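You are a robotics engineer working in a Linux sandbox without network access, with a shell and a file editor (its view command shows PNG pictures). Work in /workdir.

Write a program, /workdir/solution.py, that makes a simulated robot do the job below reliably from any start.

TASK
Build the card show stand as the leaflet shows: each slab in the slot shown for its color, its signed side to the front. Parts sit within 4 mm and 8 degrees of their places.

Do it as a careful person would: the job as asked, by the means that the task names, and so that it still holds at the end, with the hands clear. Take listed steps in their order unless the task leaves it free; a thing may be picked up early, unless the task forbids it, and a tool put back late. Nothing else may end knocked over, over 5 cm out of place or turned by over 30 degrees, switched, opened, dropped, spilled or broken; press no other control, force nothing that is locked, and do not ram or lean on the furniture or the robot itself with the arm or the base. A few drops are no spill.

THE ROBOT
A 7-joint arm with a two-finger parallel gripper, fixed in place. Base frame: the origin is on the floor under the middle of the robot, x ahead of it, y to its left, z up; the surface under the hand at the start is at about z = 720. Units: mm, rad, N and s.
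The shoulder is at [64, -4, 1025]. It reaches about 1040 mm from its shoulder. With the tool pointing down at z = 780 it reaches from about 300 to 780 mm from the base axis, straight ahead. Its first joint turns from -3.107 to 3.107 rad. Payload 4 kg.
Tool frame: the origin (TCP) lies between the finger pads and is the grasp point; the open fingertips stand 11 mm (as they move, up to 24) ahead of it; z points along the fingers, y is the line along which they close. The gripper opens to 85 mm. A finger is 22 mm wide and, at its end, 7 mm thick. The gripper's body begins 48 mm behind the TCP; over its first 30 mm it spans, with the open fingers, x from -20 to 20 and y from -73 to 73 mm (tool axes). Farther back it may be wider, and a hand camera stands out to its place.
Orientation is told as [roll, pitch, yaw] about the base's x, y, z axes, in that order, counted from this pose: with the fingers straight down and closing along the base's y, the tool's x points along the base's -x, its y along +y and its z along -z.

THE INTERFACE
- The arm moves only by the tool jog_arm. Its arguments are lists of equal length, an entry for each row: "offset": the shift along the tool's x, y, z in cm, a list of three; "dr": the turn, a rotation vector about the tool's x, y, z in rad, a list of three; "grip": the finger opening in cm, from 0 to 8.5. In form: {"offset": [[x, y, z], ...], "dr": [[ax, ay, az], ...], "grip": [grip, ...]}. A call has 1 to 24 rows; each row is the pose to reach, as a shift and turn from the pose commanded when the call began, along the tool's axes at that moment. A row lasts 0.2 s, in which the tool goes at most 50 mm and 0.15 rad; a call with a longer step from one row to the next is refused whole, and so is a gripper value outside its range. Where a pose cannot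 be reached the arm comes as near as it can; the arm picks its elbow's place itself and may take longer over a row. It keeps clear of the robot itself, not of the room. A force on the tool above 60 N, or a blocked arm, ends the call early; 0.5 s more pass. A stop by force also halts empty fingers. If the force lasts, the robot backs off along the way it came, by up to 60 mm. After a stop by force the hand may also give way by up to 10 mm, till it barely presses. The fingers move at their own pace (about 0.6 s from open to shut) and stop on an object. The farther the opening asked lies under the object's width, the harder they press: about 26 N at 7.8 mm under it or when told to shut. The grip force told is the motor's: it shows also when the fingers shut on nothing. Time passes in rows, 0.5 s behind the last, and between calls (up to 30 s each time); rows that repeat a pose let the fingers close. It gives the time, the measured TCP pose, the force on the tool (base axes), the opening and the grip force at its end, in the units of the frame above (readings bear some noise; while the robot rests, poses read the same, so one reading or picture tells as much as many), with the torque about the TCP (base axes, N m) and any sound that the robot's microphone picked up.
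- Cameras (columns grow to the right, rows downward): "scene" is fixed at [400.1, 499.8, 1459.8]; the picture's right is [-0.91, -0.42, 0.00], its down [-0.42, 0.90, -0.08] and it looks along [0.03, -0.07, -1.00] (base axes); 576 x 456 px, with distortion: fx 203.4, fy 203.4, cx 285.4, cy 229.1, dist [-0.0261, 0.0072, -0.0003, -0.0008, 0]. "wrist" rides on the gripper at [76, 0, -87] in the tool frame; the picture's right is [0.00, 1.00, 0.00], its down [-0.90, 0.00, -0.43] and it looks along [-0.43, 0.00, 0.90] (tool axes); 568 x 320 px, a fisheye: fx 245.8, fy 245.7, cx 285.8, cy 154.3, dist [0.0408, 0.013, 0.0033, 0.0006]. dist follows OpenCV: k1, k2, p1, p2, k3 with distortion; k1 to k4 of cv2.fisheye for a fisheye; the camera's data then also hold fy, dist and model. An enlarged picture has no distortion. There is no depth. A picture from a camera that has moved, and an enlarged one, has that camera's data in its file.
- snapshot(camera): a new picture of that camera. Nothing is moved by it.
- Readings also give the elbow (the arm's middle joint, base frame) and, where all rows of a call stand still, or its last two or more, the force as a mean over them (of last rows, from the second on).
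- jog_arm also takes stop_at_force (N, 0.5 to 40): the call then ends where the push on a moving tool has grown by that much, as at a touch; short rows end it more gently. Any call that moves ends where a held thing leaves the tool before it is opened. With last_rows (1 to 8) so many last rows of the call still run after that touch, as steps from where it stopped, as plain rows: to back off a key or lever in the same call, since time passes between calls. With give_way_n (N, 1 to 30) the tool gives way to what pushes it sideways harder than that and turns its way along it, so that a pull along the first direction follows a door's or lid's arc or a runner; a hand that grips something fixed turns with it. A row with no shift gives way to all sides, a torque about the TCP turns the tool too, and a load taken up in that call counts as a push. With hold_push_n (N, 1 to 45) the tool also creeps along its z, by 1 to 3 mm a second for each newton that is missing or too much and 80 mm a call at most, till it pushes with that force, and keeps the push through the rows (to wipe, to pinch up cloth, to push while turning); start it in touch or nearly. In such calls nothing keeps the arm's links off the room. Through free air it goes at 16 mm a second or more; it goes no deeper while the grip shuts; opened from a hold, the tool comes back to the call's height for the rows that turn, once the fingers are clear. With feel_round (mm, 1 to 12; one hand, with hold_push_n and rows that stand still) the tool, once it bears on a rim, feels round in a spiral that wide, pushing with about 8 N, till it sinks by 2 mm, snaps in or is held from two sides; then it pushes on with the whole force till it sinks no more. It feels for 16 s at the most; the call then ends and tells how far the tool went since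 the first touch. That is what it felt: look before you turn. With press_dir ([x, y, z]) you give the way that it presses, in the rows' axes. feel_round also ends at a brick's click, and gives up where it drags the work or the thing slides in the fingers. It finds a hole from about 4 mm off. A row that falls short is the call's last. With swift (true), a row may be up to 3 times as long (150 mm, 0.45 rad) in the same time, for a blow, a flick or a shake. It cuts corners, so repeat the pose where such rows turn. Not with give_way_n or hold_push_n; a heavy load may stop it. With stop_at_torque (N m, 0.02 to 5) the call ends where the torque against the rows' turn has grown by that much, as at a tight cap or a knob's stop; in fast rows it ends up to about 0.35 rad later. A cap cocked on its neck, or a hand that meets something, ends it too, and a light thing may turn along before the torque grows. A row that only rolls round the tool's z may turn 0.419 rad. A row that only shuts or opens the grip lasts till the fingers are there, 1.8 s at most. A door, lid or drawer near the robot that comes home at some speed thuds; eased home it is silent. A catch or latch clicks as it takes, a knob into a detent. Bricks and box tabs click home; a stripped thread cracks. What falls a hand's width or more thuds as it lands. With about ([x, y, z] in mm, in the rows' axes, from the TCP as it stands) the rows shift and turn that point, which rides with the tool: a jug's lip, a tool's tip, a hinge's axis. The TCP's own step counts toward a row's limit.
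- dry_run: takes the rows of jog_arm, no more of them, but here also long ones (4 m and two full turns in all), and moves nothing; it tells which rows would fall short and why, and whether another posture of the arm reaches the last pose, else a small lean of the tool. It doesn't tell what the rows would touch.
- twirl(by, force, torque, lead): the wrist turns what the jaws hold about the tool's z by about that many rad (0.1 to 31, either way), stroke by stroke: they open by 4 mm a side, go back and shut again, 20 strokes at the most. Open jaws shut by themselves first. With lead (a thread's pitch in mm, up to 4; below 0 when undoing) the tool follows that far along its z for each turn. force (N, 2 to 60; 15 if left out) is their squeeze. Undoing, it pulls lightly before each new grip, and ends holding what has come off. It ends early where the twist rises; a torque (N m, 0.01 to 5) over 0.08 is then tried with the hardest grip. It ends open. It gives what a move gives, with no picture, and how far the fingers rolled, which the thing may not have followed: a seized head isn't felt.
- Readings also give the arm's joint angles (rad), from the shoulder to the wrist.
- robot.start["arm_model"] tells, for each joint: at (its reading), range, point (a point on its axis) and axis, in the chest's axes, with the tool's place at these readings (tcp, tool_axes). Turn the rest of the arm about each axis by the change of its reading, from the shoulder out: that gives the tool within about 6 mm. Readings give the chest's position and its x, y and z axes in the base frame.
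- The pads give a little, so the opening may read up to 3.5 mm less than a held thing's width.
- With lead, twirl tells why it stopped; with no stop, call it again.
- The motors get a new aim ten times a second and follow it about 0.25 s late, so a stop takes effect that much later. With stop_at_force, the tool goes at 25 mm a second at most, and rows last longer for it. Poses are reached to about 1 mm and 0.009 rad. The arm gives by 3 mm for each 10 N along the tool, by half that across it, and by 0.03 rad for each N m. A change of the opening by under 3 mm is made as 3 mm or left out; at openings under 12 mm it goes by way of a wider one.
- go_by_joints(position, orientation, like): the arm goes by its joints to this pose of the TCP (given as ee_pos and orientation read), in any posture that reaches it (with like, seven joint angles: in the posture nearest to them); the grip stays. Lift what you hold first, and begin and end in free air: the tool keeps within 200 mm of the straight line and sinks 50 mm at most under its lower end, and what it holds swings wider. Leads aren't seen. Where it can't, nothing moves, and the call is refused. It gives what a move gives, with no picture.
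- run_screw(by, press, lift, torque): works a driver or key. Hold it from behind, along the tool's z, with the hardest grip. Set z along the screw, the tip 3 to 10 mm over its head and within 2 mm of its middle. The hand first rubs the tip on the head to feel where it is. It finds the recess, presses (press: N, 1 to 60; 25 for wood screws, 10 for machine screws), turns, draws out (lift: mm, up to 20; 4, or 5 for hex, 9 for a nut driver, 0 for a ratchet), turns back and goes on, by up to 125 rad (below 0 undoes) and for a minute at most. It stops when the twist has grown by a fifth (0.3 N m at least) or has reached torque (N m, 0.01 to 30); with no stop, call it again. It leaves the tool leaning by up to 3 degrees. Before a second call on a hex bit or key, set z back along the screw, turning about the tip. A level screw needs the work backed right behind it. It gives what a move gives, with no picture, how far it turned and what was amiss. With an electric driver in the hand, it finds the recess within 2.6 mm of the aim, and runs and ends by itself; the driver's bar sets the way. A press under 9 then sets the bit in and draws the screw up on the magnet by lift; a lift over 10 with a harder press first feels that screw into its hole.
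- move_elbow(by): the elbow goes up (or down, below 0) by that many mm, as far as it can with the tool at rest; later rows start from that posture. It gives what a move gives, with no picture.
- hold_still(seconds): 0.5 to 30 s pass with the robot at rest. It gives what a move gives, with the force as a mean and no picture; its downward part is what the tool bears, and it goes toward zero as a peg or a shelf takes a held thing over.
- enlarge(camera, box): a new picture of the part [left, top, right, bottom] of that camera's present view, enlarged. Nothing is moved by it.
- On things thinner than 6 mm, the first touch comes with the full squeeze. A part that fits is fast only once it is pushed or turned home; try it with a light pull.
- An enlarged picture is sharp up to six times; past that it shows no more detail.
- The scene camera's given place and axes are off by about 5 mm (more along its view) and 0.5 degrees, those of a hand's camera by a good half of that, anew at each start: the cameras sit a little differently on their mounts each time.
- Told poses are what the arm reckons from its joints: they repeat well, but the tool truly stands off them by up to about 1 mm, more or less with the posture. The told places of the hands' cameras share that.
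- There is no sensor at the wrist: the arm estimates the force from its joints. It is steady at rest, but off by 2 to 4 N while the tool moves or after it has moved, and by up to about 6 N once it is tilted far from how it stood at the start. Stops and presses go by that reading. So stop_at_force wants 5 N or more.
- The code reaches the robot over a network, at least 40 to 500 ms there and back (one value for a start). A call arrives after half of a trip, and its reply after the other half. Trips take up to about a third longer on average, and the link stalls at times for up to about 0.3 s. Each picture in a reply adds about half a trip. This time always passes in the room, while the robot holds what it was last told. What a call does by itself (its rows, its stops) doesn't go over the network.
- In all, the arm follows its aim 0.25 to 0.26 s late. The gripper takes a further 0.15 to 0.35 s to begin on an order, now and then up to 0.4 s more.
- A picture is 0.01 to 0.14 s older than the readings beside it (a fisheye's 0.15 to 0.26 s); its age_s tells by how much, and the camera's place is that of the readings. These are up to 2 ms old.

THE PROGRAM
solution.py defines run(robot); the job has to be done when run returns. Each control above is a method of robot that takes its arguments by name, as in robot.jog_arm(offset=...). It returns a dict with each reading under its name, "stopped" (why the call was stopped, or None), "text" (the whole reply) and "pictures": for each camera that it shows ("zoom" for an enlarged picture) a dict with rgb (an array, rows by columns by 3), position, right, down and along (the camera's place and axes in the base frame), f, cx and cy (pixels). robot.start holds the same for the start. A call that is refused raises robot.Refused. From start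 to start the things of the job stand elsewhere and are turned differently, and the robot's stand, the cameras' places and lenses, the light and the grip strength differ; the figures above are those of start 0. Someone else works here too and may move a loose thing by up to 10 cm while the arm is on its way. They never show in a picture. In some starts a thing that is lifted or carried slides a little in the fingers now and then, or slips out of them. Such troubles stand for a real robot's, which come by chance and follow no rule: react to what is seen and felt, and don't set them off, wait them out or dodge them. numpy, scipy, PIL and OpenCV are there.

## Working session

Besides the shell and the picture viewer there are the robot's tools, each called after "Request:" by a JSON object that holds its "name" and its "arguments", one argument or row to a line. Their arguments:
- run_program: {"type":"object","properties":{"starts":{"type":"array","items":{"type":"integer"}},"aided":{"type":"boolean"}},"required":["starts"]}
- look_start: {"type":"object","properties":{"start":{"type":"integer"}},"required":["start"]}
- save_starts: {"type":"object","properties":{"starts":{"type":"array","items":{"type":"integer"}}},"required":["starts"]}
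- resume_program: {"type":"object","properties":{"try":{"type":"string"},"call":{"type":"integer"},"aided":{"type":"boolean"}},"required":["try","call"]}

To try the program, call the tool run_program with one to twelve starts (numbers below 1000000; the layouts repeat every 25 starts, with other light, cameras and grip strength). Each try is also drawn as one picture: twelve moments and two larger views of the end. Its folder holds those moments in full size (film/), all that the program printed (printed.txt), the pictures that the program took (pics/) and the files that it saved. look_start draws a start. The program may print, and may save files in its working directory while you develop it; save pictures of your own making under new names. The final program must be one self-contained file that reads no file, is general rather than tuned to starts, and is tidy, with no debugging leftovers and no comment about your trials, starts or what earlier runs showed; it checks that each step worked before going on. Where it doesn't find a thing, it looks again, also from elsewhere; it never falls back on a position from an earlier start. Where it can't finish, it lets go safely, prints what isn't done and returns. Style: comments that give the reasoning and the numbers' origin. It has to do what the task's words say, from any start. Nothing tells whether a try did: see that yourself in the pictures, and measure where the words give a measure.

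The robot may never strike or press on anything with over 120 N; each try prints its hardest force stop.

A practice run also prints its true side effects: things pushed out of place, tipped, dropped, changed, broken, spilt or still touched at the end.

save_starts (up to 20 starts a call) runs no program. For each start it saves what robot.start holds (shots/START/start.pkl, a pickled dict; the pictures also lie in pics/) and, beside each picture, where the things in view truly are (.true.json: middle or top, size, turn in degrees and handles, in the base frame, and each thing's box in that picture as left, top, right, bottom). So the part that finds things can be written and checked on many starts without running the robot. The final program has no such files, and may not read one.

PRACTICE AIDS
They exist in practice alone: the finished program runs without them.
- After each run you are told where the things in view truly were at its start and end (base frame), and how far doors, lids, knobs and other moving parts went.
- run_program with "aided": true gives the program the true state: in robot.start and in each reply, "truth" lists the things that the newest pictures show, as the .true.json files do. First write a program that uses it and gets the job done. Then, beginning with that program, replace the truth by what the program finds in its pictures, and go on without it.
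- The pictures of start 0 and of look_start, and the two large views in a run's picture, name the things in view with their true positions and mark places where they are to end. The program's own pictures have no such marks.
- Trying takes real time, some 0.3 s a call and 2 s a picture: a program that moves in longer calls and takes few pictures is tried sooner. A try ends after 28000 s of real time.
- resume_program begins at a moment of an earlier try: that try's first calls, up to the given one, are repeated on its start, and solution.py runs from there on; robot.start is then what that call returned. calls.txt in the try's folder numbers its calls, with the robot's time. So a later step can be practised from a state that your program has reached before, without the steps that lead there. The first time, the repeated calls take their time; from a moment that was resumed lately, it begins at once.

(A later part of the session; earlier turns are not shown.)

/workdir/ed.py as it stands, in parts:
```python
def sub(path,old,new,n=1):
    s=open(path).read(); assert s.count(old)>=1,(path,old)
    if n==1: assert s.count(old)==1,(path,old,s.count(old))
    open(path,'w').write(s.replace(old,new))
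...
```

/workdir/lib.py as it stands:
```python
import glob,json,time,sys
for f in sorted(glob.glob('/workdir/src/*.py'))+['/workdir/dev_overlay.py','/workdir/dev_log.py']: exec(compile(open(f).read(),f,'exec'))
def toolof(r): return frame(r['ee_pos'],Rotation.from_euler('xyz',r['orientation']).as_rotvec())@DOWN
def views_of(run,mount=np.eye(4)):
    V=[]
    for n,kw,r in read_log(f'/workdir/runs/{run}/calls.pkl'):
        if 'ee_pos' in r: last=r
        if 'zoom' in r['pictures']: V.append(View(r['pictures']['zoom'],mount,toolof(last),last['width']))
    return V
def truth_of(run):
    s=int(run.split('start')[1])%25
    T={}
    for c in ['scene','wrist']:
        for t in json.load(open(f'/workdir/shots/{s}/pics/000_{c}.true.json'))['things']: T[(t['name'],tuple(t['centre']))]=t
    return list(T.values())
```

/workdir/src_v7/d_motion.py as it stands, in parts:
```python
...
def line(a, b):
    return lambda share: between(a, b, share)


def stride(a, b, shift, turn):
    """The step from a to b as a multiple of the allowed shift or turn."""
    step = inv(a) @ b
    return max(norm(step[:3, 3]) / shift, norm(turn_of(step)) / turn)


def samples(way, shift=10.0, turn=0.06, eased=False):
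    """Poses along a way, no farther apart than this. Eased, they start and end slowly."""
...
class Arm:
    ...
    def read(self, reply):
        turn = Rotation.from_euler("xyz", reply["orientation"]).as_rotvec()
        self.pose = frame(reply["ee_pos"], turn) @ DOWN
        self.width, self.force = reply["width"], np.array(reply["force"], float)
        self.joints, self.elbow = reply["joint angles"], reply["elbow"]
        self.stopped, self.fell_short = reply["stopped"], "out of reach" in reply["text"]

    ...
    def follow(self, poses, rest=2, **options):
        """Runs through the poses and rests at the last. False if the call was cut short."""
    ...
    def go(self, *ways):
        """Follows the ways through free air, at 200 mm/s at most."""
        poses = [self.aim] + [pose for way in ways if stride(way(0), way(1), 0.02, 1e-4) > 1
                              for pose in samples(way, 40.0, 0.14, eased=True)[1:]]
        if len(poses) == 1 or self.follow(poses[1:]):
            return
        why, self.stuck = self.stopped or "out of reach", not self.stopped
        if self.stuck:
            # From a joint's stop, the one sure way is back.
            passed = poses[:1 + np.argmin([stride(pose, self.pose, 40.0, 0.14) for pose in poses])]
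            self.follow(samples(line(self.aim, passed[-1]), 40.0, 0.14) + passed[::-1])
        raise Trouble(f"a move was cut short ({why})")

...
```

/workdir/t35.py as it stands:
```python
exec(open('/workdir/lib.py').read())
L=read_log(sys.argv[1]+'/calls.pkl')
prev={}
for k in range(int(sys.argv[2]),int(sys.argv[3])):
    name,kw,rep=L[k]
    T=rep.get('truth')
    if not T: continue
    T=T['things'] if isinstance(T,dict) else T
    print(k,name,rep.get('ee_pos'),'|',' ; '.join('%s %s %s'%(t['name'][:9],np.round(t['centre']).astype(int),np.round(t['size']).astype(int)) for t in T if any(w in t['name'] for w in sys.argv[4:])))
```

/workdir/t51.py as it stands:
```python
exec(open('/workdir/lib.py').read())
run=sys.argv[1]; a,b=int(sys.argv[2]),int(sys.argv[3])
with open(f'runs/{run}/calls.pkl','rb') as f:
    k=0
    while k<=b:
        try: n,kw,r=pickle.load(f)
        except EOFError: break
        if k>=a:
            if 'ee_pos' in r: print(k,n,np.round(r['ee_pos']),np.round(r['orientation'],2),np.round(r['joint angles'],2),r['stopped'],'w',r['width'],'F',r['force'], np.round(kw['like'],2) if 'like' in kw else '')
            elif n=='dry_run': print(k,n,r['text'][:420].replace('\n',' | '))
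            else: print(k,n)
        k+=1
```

```bash
cd /workdir && cat > e1.py <<'EOF'
exec(open('ed.py').read())
sub(D,'''        if len(poses) == 1 or self.follow(poses[1:]):
            return
''','''        if len(poses) == 1:
            return
        if self.follow(poses[1:]):
            # Poses are reached to 1 mm and 0.009 rad. If this one is not, then some stop has
            # left the robot with another commanded pose than the one kept here.
            if stride(self.aim, self.pose, 3.0, 0.012) > 1:
                self.aim = self.pose
                self.follow(samples(line(self.aim, poses[-1]))[1:])
            return
''')
EOF
cat ed.py; python3 e1.py; grep -n "" runs/033_start152/trace.txt | sed -n 78,130p | cut -c1-210; ls runs/033_start152 | grep -E "hunt|state_(3[5-9]|4)"
```

```text
def sub(path,old,new,n=1):
    s=open(path).read(); assert s.count(old)>=1,(path,old)
    if n==1: assert s.count(old)==1,(path,old,s.count(old))
    open(path,'w').write(s.replace(old,new))
def cut(path,start,end,new=''):
    s=open(path).read(); i=s.index(start); j=s.index(end,i) if end else len(s)
    open(path,'w').write(s[:i]+new+s[j:])
A,B,C,D,E_,F=['/workdir/src/'+n+'.py' for n in ('a_geom','b_parts','c_vision','d_motion','e_plan','f_build')]
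78:  645 #333 insert True off [ 1.  -0.4 -0.1] F [1.4 1.1 1.4]   cpu 0
79:  651 #337 see_built orange slab [0.4 1.5 0.3] [14  0  9] sor:1.00 cpu 0
80:  664 #342 see_loose purple slab [ 0.2  0.6 -0. ] [ 2  0 -3] spu:1.00 cpu 0
81:  673 #348 see_loose purple slab [-0.2  0.2  0. ] [2 0 3] spu:1.00 cpu 0
82:  687 #357 pick purple slab w 6.3 at [ -1.   0. 100.] tool z [ 0.  0. -1.] q [624.53   1.17   2.29   0.  ]  cpu 2
83:  698 #360 DROP purple slab [ 361.  253. 1000.]
84:  700 #361 TROUBLE in deliver injected drop spu:1.00 w 0.0 F [-0.5, 1.0, 2.3] 
85:  729 #382 check_parts lost: purple slab  cpu 2
86:  729 #382 find_standing lost: purple slab  cpu 0
87:  729 #382   hunt slab purple (array([758.39, 468.34, 791.45]), array([-0.81, -0.17, -0.56])) 0.49
88:  789 #398   cut short stopped in row 5: the arm was blocked (forearm on something  F [ 0.2 -1.8  1.4] w 85.1 [ 28.3  -1.3 -13.7] [-1  5 11] []
89:  789 #398 TROUBLE in find_fallen a move was cut short (stopped in row 5: the arm was blocked (forearm on something outside); the commanded pose is now the measured one) spu:1.00 bwa:0.98 sye:1.00 sre:0.97 s
90:  818 #419 check_parts lost: purple slab  cpu 3
91:  818 #419 find_standing lost: purple slab  cpu 1
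92:  818 #419   hunt slab purple (array([723.74, 524.14, 756.59]), array([ 0.02, -1.  ,  0.02])) 0.27
93:  884 #438   hunt slab purple (array([698.44, 514.36, 774.66]), array([ 0.24, -0.94, -0.23])) 0.30
94:  884 #438   hunt slab purple (array([673.11, 491.54, 835.64]), array([ 0.76, -0.09, -0.65])) 0.38
95:  948 #456   hunt slab purple (array([726.91, 406.56, 783.52]), array([-0.36,  0.86,  0.36])) 0.23
96:  948 #456 find_fallen pus:None  cpu 103
97: 1014 #485 find_standing lost: purple slab  cpu 1
98: 1014 #485   hunt slab purple (array([712.43, 402.72, 776.37]), array([-0.13,  0.95,  0.3 ])) 0.29
99: 1080 #504   hunt slab purple (array([751.21, 492.79, 769.83]), array([-0.89, -0.43, -0.18])) 0.29
100: 1080 #504   hunt slab purple (array([708.55, 490.35, 849.3 ]), array([ 0.71, -0.7 ,  0.13])) 0.48
101: 1150 #523   hunt slab purple (array([684.91, 526.77, 793.64]), array([ 0.37, -0.68, -0.64])) 0.29
102: 1150 #523 find_fallen pus:None  cpu 137
103: 1150 #523 survey rat:700,40,733/-41/0 fot:253,502,729/139/0 pus:None grs:696,-43,794/139/0 bls:782,54,794/-41/0 res:739,6,794/-41/0 yes:704,123,794/138/0  cpu 247
104: 1150 #523   plan green slab open 26 [ 0.  0. 65.] [array([-0.06, -0.04, 28.  ])] down 1.00 cpu 9
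105: 1188 #528 see_loose green slab [-0.3  0.4 -0.1] [ 0  0 -7] sgr:1.00 cpu 0
106: 1198 #534 see_loose green slab [0.5 0.9 0.1] [ 6 -1  6] sgr:1.00 cpu 1
107: 1212 #542 pick green slab w 6.3 at [ -0.   0. 115.] tool z [ 0.  0. -1.] q [662.82   1.32  -0.66  -0.  ]  cpu 10
108: 1217 #545 see_joint held [-0.2  0.2 -0.4] [0 0 1] stand [-0.2 -0.5  0.3] [-2 -1  0] sgr:1.00 bwa:0.93 rwa:0.92 cpu 0
109: 1222 #547 carry to stand roll 0.11/0.17 depth 11.2 down 0.99 q [573.62   1.31  -1.27   0.02] j [ 0.47  1.34 -1.05]  cpu 1
110: 1222 #548 see_joint held [-0.1  0.2  0. ] [ 0  0 -1] stand [-0.   0.5 -0.2] [-1  0 -1] sgr:1.00 bwa:0.96 rwa:0.98 cpu 0
111: 1228 #551 insert True off [ 0.3 -0.  -0.5] F [0.6 2.7 2.3]   cpu 0
112: 1234 #555 see_built green slab [ 0.   0.8 -0.1] [  4  -1 -10] sgr:1.00 cpu 0
113: 1243 #559 see_loose blue slab [-0.1 -0.2  0.2] [0 0 4] sbl:1.00 cpu 0
114: 1252 #565 see_loose blue slab [0.1 0.  0.1] [ 0  0 -1] sbl:1.00 cpu 0
115: 1267 #574 pick blue slab w 6.3 at [  2.  -0. 100.] tool z [ 0.19 -0.   -0.98] q [698.45   1.3   -0.89   0.15]  cpu 2
116: 1277 #578 see_joint held [ 0.1 -0.3 -0. ] [0 0 0] stand [-0.  -0.4 -0.1] [1 1 0] sbl:1.00 bwa:0.88 rwa:0.86 cpu 0
117: 1283 #580 carry to stand roll 0.00/0.00 depth 15.0 down 0.98 q [516.18   1.13   1.95  -0.21] j [-0.18  1.13  1.87]  cpu 1
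118: 1283 #581 see_joint held [-0.1  0.1  0. ] [ 1  1 -1] stand [ 0.4 -0.3  0.2] [0 0 0] sbl:1.00 bwa:0.84 rwa:1.00 cpu 0
119: 1292 #586 insert True off [0.1 0.2 0.1] F [ 0.9 -0.8  5. ]   cpu 0
120: 1298 #590 see_built blue slab [ 0.6 -0.1 -0.5] [-3  1 -3] sbl:0.92 cpu 0
121: 1298 #590   plan red slab open 26 [ 0.  0. 65.] [array([ 0., -0., 28.])] down 1.00 cpu 9
122: 1314 #594 see_loose red slab [-0.1 -0.3 -0.3] [-2  0 -1] sre:1.00 cpu 0
123: 1324 #600 see_loose red slab [-0.2  0.1 -0.1] [-1  0  5] sre:1.00 cpu 0
124: 1339 #610 pick red slab w 6.3 at [  0.   0. 101.] tool z [-0.01  0.   -1.  ] q [699.81   1.45   2.41  -0.01]  cpu 9
125: 1348 #614 see_joint held [0.1 0.3 0.1] [ 0 -1  0] stand [ 0.3  0.6 -0.2] [ 1 -2 -1] sre:1.00 bwa:0.80 cpu 0
126: 1354 #616 carry to stand roll 0.11/0.17 depth 11.2 down 0.99 q [593.74   1.2   -1.3    0.03] j [ 0.55  1.24 -1.01]  cpu 1
127: 1354 #617 see_joint held [0.2 0.1 0.1] [ 0 -1 -1] stand [-0.   0.2 -0. ] [0 0 0] sre:1.00 bwa:1.00 cpu 0
128: 1362 #622 insert True off [0.2 0.2 0.4] F [0.2 1.2 2.7]   cpu 0
129: 1369 #626 see_built red slab [0.1 0.3 0.1] [ 1  1 -4] sre:0.99 cpu 0
130: 1369 #626   plan yellow slab open 26 [ 0.  0. 65.] [array([-0.01, -0.04, 28.  ])] down 1.00 cpu 13
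ov_090_hunt.jpg
ov_105_hunt.jpg
ov_382_hunt.jpg
ov_419_hunt.jpg
ov_438_hunt.jpg
ov_456_hunt.jpg
ov_485_hunt.jpg
ov_504_hunt.jpg
ov_523_hunt.jpg
ov_683_hunt.jpg
ov_707_hunt.jpg
ov_725_hunt.jpg
ov_754_hunt.jpg
ov_772_hunt.jpg
ov_791_hunt.jpg
ov_811_hunt.jpg
ov_828_hunt.jpg
ov_851_hunt.jpg
ov_880_hunt.jpg
ov_898_hunt.jpg
ov_916_hunt.jpg
state_363_survey.pkl
state_382_find_fallen.pkl
state_401_survey.pkl
state_419_find_fallen.pkl
state_485_find_fallen.pkl
```

```bash
cd /workdir && sed -n 336,597p src/c_vision.py
```

```text
# ----------------------------------------------------------------------------
def socket(shape, pose):
    """What hides the foot of a post or slab that stands as in the kit."""
    if shape.kind == "post" and upright(pose):
        return Solid([box(15, 15, (-20, -0.3))]).at(pose)
    if shape.kind == "slab" and upright(pose):
        return Solid([box(45, 8, (-2, RACK_DEEP))]).at(pose)
    return Solid()


def candidates(view, shape, others, around, count):
    """Searches a picture for a part that stands as in the kit, at any place and heading."""
    large = shape.kind in ("base", "tray")
    rows, columns = np.nonzero((view.filled(shape.colour, 50) if large else view.colour(shape.colour)) > 0.5)
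    standing = frame(Z * shape.stands)
    anchor = put(standing, shape.point[~shape.faint].mean(0))
    spots = view.at_height(np.c_[columns, rows], anchor[2])
    far = norm(spots[:, :2], axis=1)
    spots = spots[(far > 280) & (far < 950)]             # the table within reach
    if around is not None:
        spots = spots[norm(spots[:, :2] - around[:2], axis=1) < 130]
    if len(spots) < 5:
        return []
    extent = (shape.high - shape.low)[:2]
    cell = 9.0 if large else 5.0 if shape.kind == "rail" else 3.5
    while True:
        cells = np.unique(np.rint(spots[:, :2] / cell), axis=0) * cell
        if len(cells) <= 2500:
            break
        cell *= 1.2
    turn = min(0.2, 2.6 * cell / extent.max())
    headings = np.arange(0, np.pi / 2 if shape.kind == "post" else np.pi, turn)
    poses = np.array([[turned(standing, Z * a, anchor) for a in headings]] * len(cells))
    poses[..., :2, 3] += (cells - anchor[:2])[:, None]
    poses = poses.reshape(-1, 4, 4)
    buried = (shape.kind == "post") & (shape.point[:, 2] < 0.5)
    chosen = np.flatnonzero(~shape.faint & ~shape.rim & ~buried)
    score = contrast(view, shape, poses, 0.8 * cell, chosen[::1 + len(chosen) // 48], 1.0)
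    found, places = [], poses[:, :3, :3] @ shape.middle + poses[:, :3, 3]
    for _ in range(2 * count):
        best = score.argmax()
        if score[best] < 0.1:
            break
        flips = (0, np.pi) if shape.kind == "base" else (0,)
        found.append(max((climb(view, shape, turned(poses[best], Z * a, places[best]),
                                resting(1.5 * cell, 1.5 * turn, 0), others, by_colour=1.0)
                          for a in flips), key=lambda f: f[1]))
        score[norm(places - places[best], axis=1) < max(20, extent.min() * 0.7)] = 0
    return sorted(found, key=lambda f: -f[1])[:count]


def support(view, shape, pose, others):
    """What share of the part's outline the view shows, and how well its colour ends there."""
    chosen, point, across, border = visible(view, shape, pose, others)
    firm = border & ~shape.faint[chosen] & ~shape.rim[chosen]
    _, _, facing, outer = outline(shape, put(inv(pose), view.eye)[None])
    whole = (facing & outer & ~shape.faint & ~shape.rim).sum()
    if firm.sum() < 8:
        return 0.0, 0.0
    inside, outside = (view.lookup(view.colour(shape.colour),
                                   view.pixels(put(pose, point[firm] + off * across[firm])))
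                       for off in (-2.5, 4.0))
    return firm.sum() / whole, np.clip(inside - outside, 0, 1).mean()


def confirm(views, shape, pose, others):
    """The pose refined on all views that show the part, and how well they bear it out."""
    rated = [(view, *support(view, shape, pose, others)) for view in views]
    rated = [r for r in rated if r[1] > 0.3]
    if not rated:
        return pose, 0.0
    pose = fit([r[0] for r in rated], shape, pose, resting(4, 0.08), others, reach=4)[0]
    # Between views the arm's reckoning is out by a millimetre, so each gets that much slack.
    marks = []
    for view, _, _ in rated:
        own, mark = fit([view], shape, pose, resting(1, 0.01), others)
        marks.append(mark * min(1, support(view, shape, own, others)[1] / 0.4))
    # What only one view shows, or only in part, counts less.
    shares = np.array([r[1] for r in rated])
    return pose, shares @ marks / (shares.sum() + 0.4)


def find(views, shape, others, wanted=1, around=None):
    """The poses of the `wanted` best-confirmed parts that stand as in the kit."""
    def middle(pose):
        return put(pose, shape.middle)

    tried, found = [], []
    for view in sorted(views, key=lambda v: -v.colour(shape.colour).sum()):
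        for pose, score in candidates(view, shape, others, around, wanted + 2):
            same = any(norm(middle(pose) - middle(p)) < 3 and pose[:3, 0] @ p[:3, 0] > 0.99
                       for p in tried)
            if score > 0.3 and not same:
                tried.append(pose)
                pose, mark = confirm(views, shape, pose, others + socket(shape, pose))
                if mark > 0.45 and others.distance(middle(pose)[None])[0] > 0:
                    found.append((pose, mark))
        found.sort(key=lambda f: -f[1])
        found = [f for k, f in enumerate(found)
                 if all(norm(middle(f[0]) - middle(g[0])) > 20 for g in found[:k])]
        if len(found) >= wanted and found[wanted - 1][1] > 0.68:
            break
    return [pose for pose, _ in found[:wanted]]


VOXEL = 6.0
FLOOR = Solid([box(3000, 3000, (TABLE - 100, TABLE))])


def stains(views, colour, others, alike, around, span):
    """A grid of points over the table, and how surely each has this colour from all sides.

    `alike` are known things of that colour: in front of them the colour tells little.
    """
    across = np.arange(-span, span, VOXEL)
    grid = np.stack(np.meshgrid(around[0] + across, around[1] + across,
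                                np.arange(TABLE + 3, TABLE + 290, VOXEL), indexing="ij"), -1)
    points = grid.reshape(-1, 3)
    hits, telling, seen = np.zeros((3, len(points)))
    for view in views:
        pixels, far = view.pixels(points), view.ranges(others + view.fingers + FLOOR)
        k = np.flatnonzero(view.shows(pixels))
        k = k[view.lookup(far, pixels[k]) > norm(points[k] - view.eye, axis=1)]
        seen[k] += 1
        hits[k] += view.lookup(view.filled(colour, 30), pixels[k])
        telling[k] += view.lookup(view.filled(colour, 0) * (view.ranges(alike) > far + 1), pixels[k])
    value = hits / (seen + 0.5) * np.minimum(0.6 + 0.27 * telling, 1) * (hits > 1.3)
    return grid, value.reshape(grid.shape[:3])


def guesses(shape, grid, value, around, dice):
    """Random poses whose bulk fills points of the part's colour. Most lie on a face."""
    points = grid.reshape(-1, 3)
    chance = ((value > 0.4) * value ** 4).ravel() / (1 + (norm((points - around)[:, :2], axis=1) / 150) ** 4)
    if not chance.any():
        return np.zeros((0, 4, 4))
    count = 400000
    faces = {"post": [Y, Y, Y, Z], "rail": [Z, Z, Z, X, 2 * X], "slab": [X, X, Y, 0 * Z]}[shape.kind]
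    turns = (Rotation.from_rotvec(Z * dice.uniform(0, 2 * np.pi, (count, 1)))
             * Rotation.from_rotvec(dice.normal(size=(count, 3)) * dice.choice([0, 0, 0.15, 1], (count, 1)))
             * Rotation.from_rotvec(dice.choice(faces, count) * np.pi / 2)).as_matrix()
    at = points[dice.choice(len(points), count, p=chance / chance.sum())] + dice.uniform(-3, 3, (count, 3))
    inner = np.outer([-0.85, -0.45, 0, 0.45, 0.85], shape.half * (shape.half == shape.half.max()))
    cells = (at[:, None] + inner @ turns.transpose(0, 2, 1) - points[0]) / VOXEL
    fill = map_coordinates(value, cells.transpose(2, 0, 1), order=0).mean(1)
    best = np.argsort(-fill - dice.uniform(0, 0.15, count))[:40000]
    poses = np.tile(np.eye(4), (len(best), 1, 1))
    poses[:, :3, :3], poses[:, :3, 3] = turns[best], at[best] - turns[best] @ shape.core
    return poses


def sinking(shape, poses, others, holes, count=40):
    """How deep each pose reaches into other things or the table, their holes apart."""
    dots = shape.solid.dots()
    corners = np.array(list(itertools.product(*zip(shape.low, shape.high))))
    dots = np.vstack([dots[::1 + len(dots) // count], dots[norm(dots[:, None] - corners, axis=2).argmin(0)]])
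    points = (dots @ poses[:, :3, :3].transpose(0, 2, 1) + poses[:, None, :3, 3]).reshape(-1, 3)
    deep = -(others + FLOOR).near(points.min(0), points.max(0)).distance(points)
    inside = deep > 0
    deep[inside] = np.minimum(deep[inside], holes.distance(points[inside]))
    return np.maximum(deep.reshape(len(poses), -1).max(1), 0)


def hunt(views, shape, others, alike, holes, around, span, hints=()):
    """Searches several views for a part that may lie in any way. Returns its pose and mark.

    The best of the guesses are varied at random, round after round, in ever smaller steps.
    hints: poses that other views suggest.
    """
    dice = np.random.default_rng(0)
    poses = guesses(shape, *stains(views, shape.colour, others, alike, around, span), around, dice)
    poses = np.array([*hints, *poses])
    if not len(poses):
        return None, 0.0
    ranges = [view.ranges(others + view.fingers) for view in views]
    masks = [view.ranges(alike) < far + 1 for view, far in zip(views, ranges)]
    # A rail's slots are left out at first: the base has just the same.
    edges, pivot = np.flatnonzero(~shape.clear & ~shape.rim), frame(shape.core)
    long = np.eye(3)[shape.half.argmax()]
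    levers = np.array([norm(np.cross(shape.point[edges] - shape.core, axis), axis=1).mean()
                       for axis in (X, Y, Z)])
    flips = [turned(np.eye(4), X * np.pi * k / 2, shape.core)
             for k in ((0, 1, 2, 3) if shape.kind == "rail" else (0, 2))]

    def leap():
        """A pose may have only some of its edges right: a roll about one of them, or a slide."""
        size, edge = dice.uniform(-2, 2), shape.core + shape.half * dice.choice((-1, 1), 3)
        if dice.random() < 0.5:
            return turned(np.eye(4), long * size, edge)
        return frame(dice.choice(np.eye(3)) * 15 * size)

    # Each round: its step in mm, the edge samples that it scores and the poses that it keeps.
    rounds = ((3.5, 48, 500), (3.0, 70, 300), (2.2, 90, 200), (1.6, 110, 200), (1.2, 110, 100))
    for step, count, kept in rounds:
        chosen = dice.choice(edges, min(count, len(edges)), replace=False)
        score = sum(contrast(view, shape, poses, step, chosen, 0.5, far, mask)
                    for view, far, mask in zip(views, ranges, masks))
        best = np.argsort(-score)[:8 * kept]
        poses = poses[best]
        score = score[best] / (1 + (sinking(shape, poses, others, holes) / (6 * step)) ** 2)
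        poses = poses[np.argsort(-score)]
        # No one place and direction may crowd out the others.
        turns, places = poses[:, :3, :3], poses[:, :3, 3]
        kinds = np.rint(np.c_[(turns @ shape.middle + places) / 50, 3 * np.abs(turns @ long)])
        kinds = np.unique(kinds, axis=0, return_inverse=True)[1].ravel()
        rank = np.tril(kinds[:, None] == kinds).sum(1)
        leaders, poses = poses[rank == 1], poses[rank <= 8][:kept]
        steps = dice.normal(0, step, (20 * len(poses), 6)) / np.r_[1, 1, 1, levers]
        steps *= dice.choice([0.2, 0.5, 1.5], steps.shape) * (np.arange(len(steps)) % 20 > 0)[:, None]
        poses = np.vstack([np.repeat(poses, 20, axis=0) @ scatter(np.eye(4), pivot, steps),
                           [pose @ leap() for pose in np.repeat(poses, 8, axis=0)],
                           *(poses @ flip for flip in flips[1:])])

    def rated(pose):
        pose = fit(views, shape, pose, [2, 2, 2, *(2 / levers)], others, pivot, 2.5)[0]
        good, total = borne_out(views, shape, pose, others)
        # A thing at rest neither reaches into another nor hangs in the air.
        unreal = max(sinking(shape, pose[None], others, holes, 200)[0],
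                     shape.solid.at(pose).gap(others + FLOOR))
        good /= 1 + (unreal / 8) ** 2
        return good - 0.35 * total, pose, good / (total + 15)

    best = max((rated(pose @ flip) for pose in [*hints, *leaders[:8]] for flip in flips), key=lambda f: f[0])
    # Its ends are short and count little in the search, so slides along it are tried too.
    for moves in (flips, [frame(long * far) for far in np.arange(-36, 37, 4)], flips):
        best = max([best] + [rated(best[1] @ move) for move in moves], key=lambda f: f[0])
    _, pose, mark = best
    # Its height is known better from what it rests on than from the pictures.
    lifts = np.linspace(-2.5, 2.5, 21)
    free = sinking(shape, np.array([shifted(pose, Z * lift) for lift in lifts]), others, holes, 200) < 0.1
    return shifted(pose, Z * lifts[free.argmax()] * (free[-1] and not free[0])), mark


def borne_out(views, shape, pose, others, faint_too=True):
    """How much of a part's outline the views confirm, each with a little slack, and of how much."""
    sums = np.zeros(2)
    for view in views:
        own = fit([view], shape, pose, resting(0.6, 0.004), others, reach=1.5)[0]
        sums += Sighting(view, shape, own, others, 1.0).agreement(own, faint_too)
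    return sums


def signed_side(view, shape, pose, others):
    """1 if a slab's -y side is the signed one, -1 if the other is, 0 if the view can't tell.

    That side has a white label on the lower half of the cap; the back is plain. The label's
    place is compared with the band above it, so that glare on the cap does not deceive.
    """
    pose, mark = fit([view], shape, pose, [2, 1, 0.5, 0.02, 0.002, 0.03], others, np.eye(4))
    squareness = unit(view.eye - put(pose, Z * SLAB_HIGH)) @ pose[:3, 1]
    side = int(np.sign(squareness))
    spots = put(pose, list(itertools.product(np.linspace(-26, 26, 14), [3.5 * side],
                                             SLAB_HIGH - CAP + np.array([7, 11, 23]))))
    pixels = view.pixels(spots)
    seen = view.shows(pixels) & ~(others + view.fingers).hides(view.eye, spots, 1.0)
    seen = seen.reshape(-1, 3).all(1)
    if mark < 0.5 or abs(squareness) < 0.35 or seen.sum() < 7:
        return 0
    hues = view.lookup(view.tones, pixels)[:, 1:].reshape(-1, 3, 2)[seen]
    band = np.median(hues[:, 2], axis=0)
    left = np.median(hues[:, :2] @ band) / (band @ band)      # the share of the colour left
    return side if left > 0.72 else -side if left < 0.5 else 0
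```

```bash
cd /workdir && python3 t35.py runs/033_start152 359 402 "slab" "rail" | cut -c1-420 | sed -n '1,4p;14,16p;36,44p'; python3 t51.py 033_start152 383 400 | cut -c1-200; python3 - <<'EOF'
import cv2,numpy as np
im=cv2.imread('/workdir/runs/033_start152/ov_382_hunt.jpg'); print(im.shape)
im2=cv2.imread('/workdir/runs/033_start152/ov_438_hunt.jpg'); print(im2.shape)
cv2.imwrite('/workdir/m.png',np.vstack([im[:,:1600],im2[:,:1600]]))
EOF
```

```text
359 jog_arm [471.8, 220.0, 1166.1] | slotted r [395 225 870] [238  30  22] ; slotted r [431 270 805] [238  30  22] ; autograph [739   6 794] [ 80   6 136] ; autograph [704 124 794] [ 80   6 136] ; autograph [696 -43 794] [ 80   6 136] ; autograph [782  55 794] [ 80   6 136] ; autograph [428 198 934] [ 80   6 136] ; autograph [ 472  220 1110] [ 80   6 136]
360 jog_arm [361.8, 251.7, 1124.6] | slotted r [395 225 870] [238  30  22] ; slotted r [431 270 805] [238  30  22] ; autograph [739   6 794] [ 80   6 136] ; autograph [704 124 794] [ 80   6 136] ; autograph [696 -43 794] [ 80   6 136] ; autograph [782  55 794] [ 80   6 136] ; autograph [431 201 934] [ 80   6 136] ; autograph [358 251 934] [ 80   6 136]
361 jog_arm [361.8, 251.7, 1124.6] | slotted r [395 225 870] [238  30  22] ; slotted r [431 270 805] [238  30  22] ; autograph [739   6 794] [ 80   6 136] ; autograph [704 124 794] [ 80   6 136] ; autograph [696 -43 794] [ 80   6 136] ; autograph [782  55 794] [ 80   6 136] ; autograph [431 201 934] [ 80   6 136] ; autograph [358 251 934] [ 80   6 136]
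362 hold_still [361.8, 251.7, 1124.6] | slotted r [395 225 870] [238  30  22] ; slotted r [431 270 805] [238  30  22] ; autograph [739   6 794] [ 80   6 136] ; autograph [704 124 794] [ 80   6 136] ; autograph [696 -43 794] [ 80   6 136] ; autograph [782  55 794] [ 80   6 136] ; autograph [431 201 934] [ 80   6 136] ; autograph [358 251 934] [ 80   6 136]
372 jog_arm [565.7, 261.4, 1084.4] | slotted r [395 225 870] [238  30  22] ; slotted r [431 270 805] [238  30  22] ; autograph [739   6 794] [ 80   6 136] ; autograph [704 124 794] [ 80   6 136] ; autograph [696 -43 794] [ 80   6 136] ; autograph [782  55 794] [ 80   6 136] ; autograph [431 201 934] [ 80   6 136] ; autograph [358 251 934] [ 80   6 136]
373 enlarge None | slotted r [395 225 870] [238  30  22] ; slotted r [431 270 805] [238  30  22] ; autograph [739   6 794] [ 80   6 136] ; autograph [704 124 794] [ 80   6 136] ; autograph [696 -43 794] [ 80   6 136] ; autograph [782  55 794] [ 80   6 136] ; autograph [431 201 934] [ 80   6 136] ; autograph [358 251 934] [ 80   6 136]
374 dry_run None | slotted r [395 225 870] [238  30  22] ; slotted r [431 270 805] [238  30  22] ; autograph [739   6 794] [ 80   6 136] ; autograph [704 124 794] [ 80   6 136] ; autograph [696 -43 794] [ 80   6 136] ; autograph [782  55 794] [ 80   6 136] ; autograph [431 201 934] [ 80   6 136] ; autograph [358 251 934] [ 80   6 136]
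394 enlarge None | slotted r [395 225 870] [238  30  22] ; slotted r [431 270 805] [238  30  22] ; autograph [739   6 794] [ 80   6 136] ; autograph [704 124 794] [ 80   6 136] ; autograph [696 -43 794] [ 80   6 136] ; autograph [782  55 794] [ 80   6 136] ; autograph [431 201 934] [ 80   6 136] ; autograph [358 251 934] [ 80   6 136]
395 dry_run None | slotted r [395 225 870] [238  30  22] ; slotted r [431 270 805] [238  30  22] ; autograph [739   6 794] [ 80   6 136] ; autograph [704 124 794] [ 80   6 136] ; autograph [696 -43 794] [ 80   6 136] ; autograph [782  55 794] [ 80   6 136] ; autograph [431 201 934] [ 80   6 136] ; autograph [358 251 934] [ 80   6 136]
396 jog_arm [570.0, 393.0, 956.1] | slotted r [395 225 870] [238  30  22] ; slotted r [431 270 805] [238  30  22] ; autograph [739   6 794] [ 80   6 136] ; autograph [704 124 794] [ 80   6 136] ; autograph [696 -43 794] [ 80   6 136] ; autograph [782  55 794] [ 80   6 136] ; autograph [431 201 934] [ 80   6 136] ; autograph [358 251 934] [ 80   6 136]
397 move_elbow [570.2, 392.9, 956.2] | slotted r [395 225 870] [238  30  22] ; slotted r [431 270 805] [238  30  22] ; autograph [739   6 794] [ 80   6 136] ; autograph [704 124 794] [ 80   6 136] ; autograph [696 -43 794] [ 80   6 136] ; autograph [782  55 794] [ 80   6 136] ; autograph [431 201 934] [ 80   6 136] ; autograph [358 251 934] [ 80   6 136]
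398 jog_arm [570.3, 393.4, 893.5] | slotted r [395 225 870] [238  30  22] ; slotted r [431 270 805] [238  30  22] ; autograph [739   6 794] [ 80   6 136] ; autograph [704 124 794] [ 80   6 136] ; autograph [696 -43 794] [ 80   6 136] ; autograph [782  55 794] [ 80   6 136] ; autograph [432 201 934] [ 80   6 136] ; autograph [358 251 934] [ 80   6 136]
399 hold_still [570.3, 393.3, 893.3] | slotted r [395 225 870] [238  30  22] ; slotted r [431 270 805] [238  30  22] ; autograph [739   6 794] [ 80   6 136] ; autograph [704 124 794] [ 80   6 136] ; autograph [696 -43 794] [ 80   6 136] ; autograph [782  55 794] [ 80   6 136] ; autograph [432 201 934] [ 80   6 136] ; autograph [358 251 934] [ 80   6 136]
400 jog_arm [569.8, 393.3, 930.9] | slotted r [395 225 870] [238  30  22] ; slotted r [431 270 805] [238  30  22] ; autograph [739   6 794] [ 80   6 136] ; autograph [704 124 794] [ 80   6 136] ; autograph [696 -43 794] [ 80   6 136] ; autograph [782  55 794] [ 80   6 136] ; autograph [432 201 934] [ 80   6 136] ; autograph [358 251 934] [ 80   6 136]
401 jog_arm [570.1, 392.2, 997.9] | slotted r [395 225 870] [238  30  22] ; slotted r [431 270 805] [238  30  22] ; autograph [739   6 794] [ 80   6 136] ; autograph [704 124 794] [ 80   6 136] ; autograph [696 -43 794] [ 80   6 136] ; autograph [782  55 794] [ 80   6 136] ; autograph [432 201 934] [ 80   6 136] ; autograph [358 251 934] [ 80   6 136]
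383 dry_run every row is in reach
384 jog_arm [ 496.  542. 1085.] [-0.27  0.11 -2.91] [ 0.86  0.85  0.18  0.47 -0.32  1.59 -0.55] None w 85.1 F [1.6, -1.6, 0.0] 
385 jog_arm [ 723.  396. 1082.] [-0.04 -0.55  1.18] [ 0.47  0.92  0.33  0.44 -0.65  1.4  -2.31] None w 85.1 F [1.1, -0.8, 0.2] 
386 jog_arm [723. 397. 985.] [ 0.   -0.5   1.18] [ 0.49  0.96  0.3   0.65 -0.65  1.24 -2.2 ] None w 85.1 F [1.1, -1.4, 0.8] 
387 enlarge
388 dry_run every row is in reach
389 jog_arm [570. 544. 981.] [0.   1.1  2.75] [ 1.38  1.24  0.8   0.6   0.35  1.34 -1.56] None w 85.1 F [0.3, -0.5, 1.2] 
390 jog_arm [570. 544. 862.] [0.   1.1  2.75] [ 1.4   1.39  0.79  0.66  0.34  1.22 -1.72] None w 85.1 F [0.3, 1.6, 2.4] 
391 enlarge
392 dry_run every row is in reach
393 jog_arm [630. 468. 961.] [ 0.    0.5  -3.14] [ 0.97  0.88  0.35  0.91  0.1   1.03 -0.83] None w 85.1 F [1.4, -0.5, 2.7] 
394 enlarge
395 dry_run every row is in reach
396 jog_arm [570. 393. 956.] [-0.    1.1  -2.75] [ 1.51  0.81  1.01  2.08  0.18 -0.48 -0.87] None w 85.1 F [0.5, -0.7, 0.7] 
397 move_elbow [570. 393. 956.] [-0.    1.1  -2.75] [ 1.23  0.64  0.55  2.07 -0.36 -0.52 -0.15] None w 85.1 F [1.3, -1.5, 0.0] 
398 jog_arm [570. 393. 894.] [-0.02  1.1  -2.77] [ 1.17  0.79  0.47  2.09 -0.35 -0.69 -0.24] stopped in row 5: the arm was blocked (forearm on something outside); the commanded pose is now the measure
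399 hold_still [570. 393. 893.] [-0.02  1.1  -2.77] [ 1.17  0.79  0.47  2.09 -0.34 -0.69 -0.24] None w 85.1 F [0.3, -1.8, 1.4] 
400 jog_arm [570. 393. 931.] [-0.02  1.1  -2.77] [ 1.2   0.7   0.5   2.08 -0.36 -0.59 -0.18] None w 85.1 F [2.0, -3.3, -0.7] 
(400, 2400, 3)
(400, 2400, 3)
```

View /workdir/m.png

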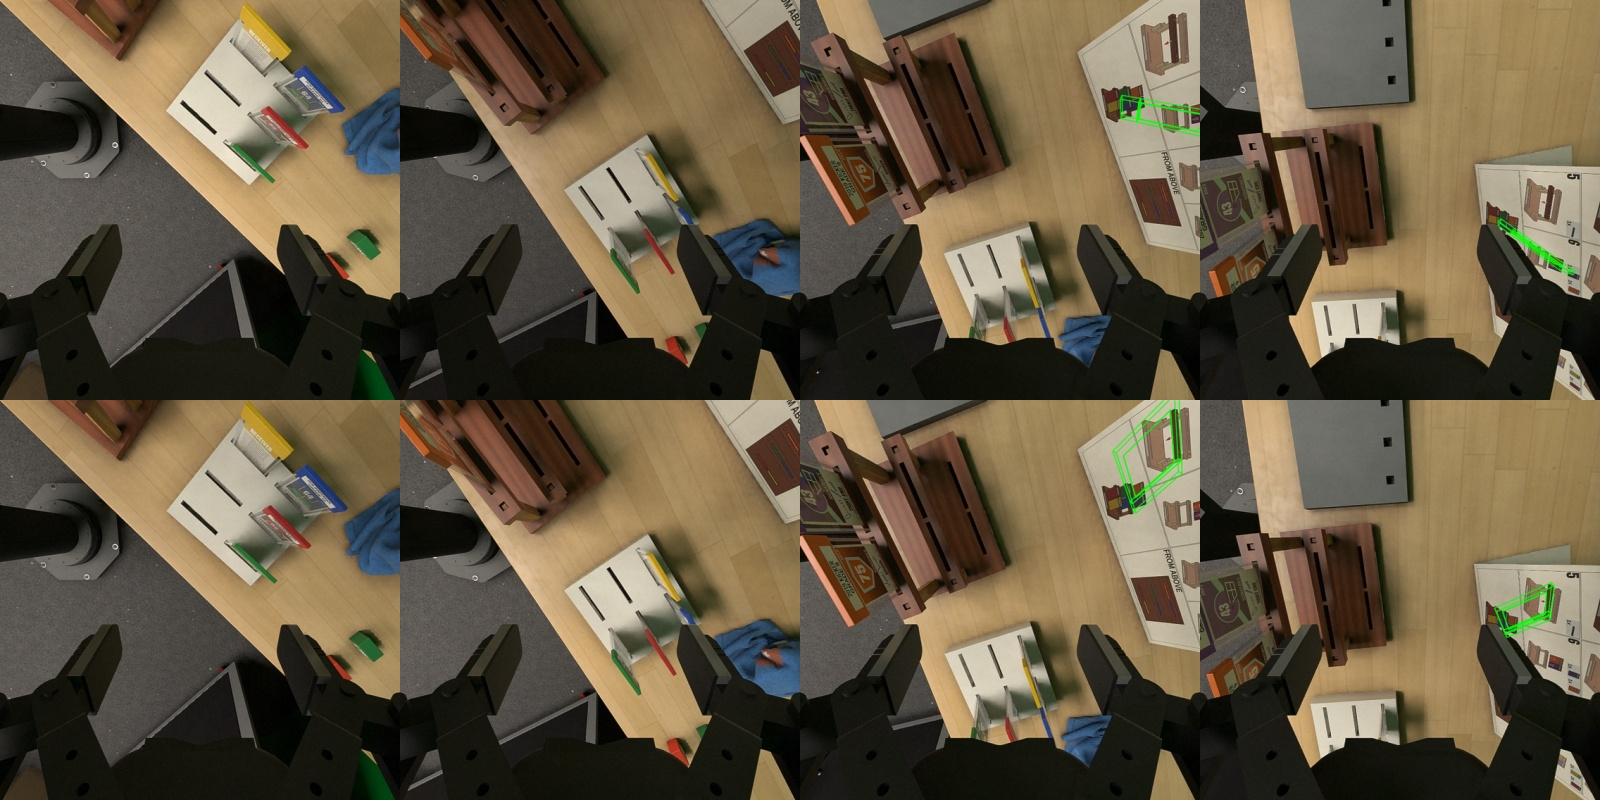

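```bash
cd /workdir && sed -n 1,24p src/a_geom.py; sed -n 166,224p src/a_geom.py; sed -n 1,72p src/e_plan.py; cat dev_drop.py; cat mkres.py
```

```text
"""Builds the card show stand from its kit, in the order of the leaflet.

Every part is a small box model. The models are laid over the cameras' pictures
to find the parts, to see how they sit in the fingers and to check them once they
are in place; the same boxes tell whether a grasp or a path is clear.
Units are mm, rad and N. A pose is a 4 x 4 matrix.
"""
import collections
import functools
import itertools
import re

import cv2
import numpy as np
from scipy.ndimage import gaussian_filter1d, map_coordinates
from scipy.spatial.transform import Rotation

# ----------------------------------------------------------------------------
# Poses
# ----------------------------------------------------------------------------
X, Y, Z = np.eye(3)
inv = np.linalg.inv
norm = np.linalg.norm

def box(x, y, z):
    """An upright box from three ranges; a single number stands for +- that much."""
    low, high = np.array([(-r, r) if np.isscalar(r) else r for r in (x, y, z)], float).T
    return frame((low + high) / 2), (high - low) / 2


# ----------------------------------------------------------------------------
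# The hand
# ----------------------------------------------------------------------------
CAMERA_AT = np.array([76.0, 0.0, -87.0])      # in the tool's axes, as specified
FULL_OPEN = 85.0


def linkage(width):
    """Fingertip z and the (y, z) of a finger's joints at this opening.

    Each finger rides on a parallelogram. Its link lengths give the specified
    outline: tips 11 mm (open) to 24 mm (shut) ahead of the TCP, y up to 73 mm.
    """
    inward = (FULL_OPEN - width) / 2
    forward = np.sqrt(57.5 ** 2 - (37 - inward) ** 2) - 44
    swing = np.arctan2(37, 44) - np.arctan2(37 - inward, 44 + forward)
    knuckle = (30.6 + 31.7 * np.cos(swing - 0.117), -83.5 + 31.7 * np.sin(swing - 0.117))
    outer = (68.2 - inward, forward - 40.0)
    inner = (50.2 - inward, forward - 33.5)
    return 11.0 + forward, knuckle, outer, inner


def link(a, b, side, half_x, radius):
    """The box round a link from a to b. Its ends are round, so they count half."""
    a, b = np.array([0, side * a[0], a[1]]), np.array([0, side * b[0], b[1]])
    lean = np.arctan2(-(b - a)[1], (b - a)[2])
    return frame((a + b) / 2, X * lean), (half_x, radius, norm(b - a) / 2 + radius / 2)


_hands = {}


def hand(width):
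    """The gripper, its camera and the wrist, in the tool's axes."""
    width = int(round(np.clip(width, 0, FULL_OPEN)))
    if width not in _hands:
        tip, knuckle, outer, inner = linkage(width)
        # Measured on side views: palm, body, wrist, the camera with its bracket,
        # the wrist's own camera housing and the plug box on the far side.
        boxes = [box(15, 22, (-66, -48)), box(16, 42, (-96, -66)), box(37, 38, (-150, -96)),
                 box(46, 46, (-330, -150)), box((62, 98), 18, (-116, -80)),
                 box((30, 66), 8, (-127, -100)), box((30, 82), 52, (-190, -130)),
                 box((-55, -30), 19, (-122, -80))]
        for side in (-1, 1):
            pad = sorted((side * width / 2, side * (width / 2 + 7)))
            back = sorted((side * (width / 2 + 7), side * (width / 2 + 13.5)))
            boxes += [box(11, pad, (tip - 37.5, tip)), box(7.5, back, (tip - 42, tip - 6)),
                      link(inner, outer, side, 13.5, 6), link(outer, knuckle, side, 13.5, 6),
                      link(knuckle, (30.6, -83.5), side, 13.5, 6),
                      link(inner, (13.2, -77.5), side, 19.5, 6)]
        _hands[width] = Solid(boxes)
        _hands[width].dots()
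    return _hands[width]


# ----------------------------------------------------------------------------
# Choosing grasps and ways to put a part in. A grasp is the tool's pose in the
# part's axes. Each choice has a cost, and the least wins.
# ----------------------------------------------------------------------------
LOOK_RISE = 65.0          # from this far above a grasp the fingers are clear of the part
LIFT_OUT = 28.0           # the rack's slots, the deepest, hold 22 mm
HOVER = 10.0              # over a joint's mouth for the last look
STRADDLE = 12.0           # the opening that leaves a slab free but within 1.2 degrees
LEAST_GAP = 3.0           # the hand's model is good to about 2 mm
PAD_HALF, PAD_LONG = 11.0, 37.5


def fingertip(width):
    return Z * linkage(width)[0]


def width_of(shape, grasp):
    """How wide a part is between the fingers."""
    return 2 * shape.half[np.abs(grasp[:3, 1]).argmax()]


def by_faces(shape, grasp):
    return shape.kind == "slab" and bool(width_of(shape, grasp) < STRADDLE)


def strain(*tools):
    """A cost for coming near the arm's limits; infinite beyond them, or with the hand near level."""
    if not all(tool[2, 2] < -0.4 and reachable(tool) for tool in tools):
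        return np.inf
    far, bend, roll, _ = np.abs([posture(tool) for tool in tools]).T
    # A nearly straight wrist has to swing far for a small turn of the hand.
    over = [(far - 700) / 80, (330 - far) / 100, 2 * (bend - 1.8), 0.5 - bend, 2 * (roll - 2.7)]
    return np.maximum(over, 0).max(1).sum()


def tightest(way, moving, room, enough=8.0, too_little=-np.inf):
    """The least gap along a way between a solid (tool axes) and the room or the table."""
    least = enough
    for pose in samples(way, 12.0, 0.1):
        solid = moving.at(pose)
        least = min(least, solid.gap(room, max(least, 1)), solid.dots()[:, 2].min() - TABLE)
        if least < too_little:
            break
    return least


def squeeze(room, *sweeps):
    """A cost for passing closer than 8 mm on these (way, solid); infinite under LEAST_GAP."""
    least = 8.0
    for way, moving in sweeps:
        least = tightest(way, moving, room, least, LEAST_GAP)
        if least < LEAST_GAP:
            return np.inf
    return 0.08 * (8 - least)


def cheapest(options):
    """Of (rough cost, function that gives a further cost and a result), the best cost and result.

    The further cost takes long to work out, so it is asked for only where it can matter.
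    """
    best = (np.inf, None)
    for rough, work_out in sorted(options, key=lambda option: option[0]):
        if rough >= best[0]:
            break
        cost, result = work_out()
        if rough + cost < best[0]:
            best = (rough + cost, result)
    return best

_carry=Builder.carry
def carry(self):
    if not hasattr(self,'rng'):
        self.rng=np.random.default_rng(int(abs(self.arm.robot.start['pictures']['wrist']['position'][0])*10)+int(abs(self.arm.robot.start['pictures']['scene']['position'][1])*1000))
        self.todrop={self.parts[self.rng.integers(0,6)],self.parts[self.rng.integers(6,12)]}
    part=self.held; arm=self.arm
    if part not in self.todrop: return _carry(self)
    self.todrop.remove(part); placing=self.best_placing()
    ways=route(arm.aim,placing.pose(-HOVER)@self.grasp,hand(arm.width)+self.load(),self.tip(),self.room(),arm.joints)
    poses=[pose for way in ways if stride(way(0),way(1),0.02,1e-4)>1 for pose in samples(way,40.0,0.14,eased=True)[1:]]
    k=int(self.rng.integers(1,len(poses)-1))
    if k>12: arm.follow(poses[:k-10],rest=0); poses=poses[k-10:]; k=10
    P=poses[:k+1]+[poses[k]]*4; steps=inv(arm.aim)@np.array(P); w=(arm.width+8)/10
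    arm.read(arm.robot.jog_arm(offset=(steps[:,:3,3]/10).tolist(),dr=[turn_of(s).tolist() for s in steps],grip=[0]*(k-1)+[min(w,8.5)]*(len(P)-k+1)))
    arm.aim=arm.pose
    _say('DROP',part.name,np.round(put(poses[k],self.tip())),loud=True)
    arm.grip(0)
    raise Trouble("injected drop")
Builder.carry=carry
import pickle,sys,base64
# dev: resume from a saved state.  mkres.py state.pkl
st=pickle.load(open(sys.argv[1],'rb')); import os
st['model']=pickle.load(open(os.path.dirname(sys.argv[1])+'/calls.pkl','rb'))[2]['arm_model']
s=base64.b64encode(pickle.dumps(st)).decode()
open('dev_resume.py','w').write('''
import base64
_ST=pickle.loads(base64.b64decode("%s"))
def _ainit(self,robot):
    self.robot=robot; self.read(robot.hold_still(seconds=0.5)); self.aim=self.pose; self.opening=0 if _ST['held'] else min(self.width,85); self.mount=_ST['mount']; self.gain=_ST['gain']; self.stuck=False; self.model=_ST['model']
Arm.__init__=_ainit
_binit=Builder.__init__
def _b(self,robot):
    _binit(self,robot); self.calibrated=True; self.grasp=_ST['grasp']; self.last_hold=self.arm.pose
    for p in [self.base,self.rack,self.foam]+self.parts:
        p.pose,p.built=_ST['poses'][p.name]
        if p.name==_ST['held']: self.held=p
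Builder.__init__=_b
_sv=Builder.survey
def _s(self,around):
    Builder.survey=_sv
    if %r: _sv(self,self.arm.pose[:3,3])
Builder.survey=_s
'''%(s,'survey' in sys.argv[1]))
```

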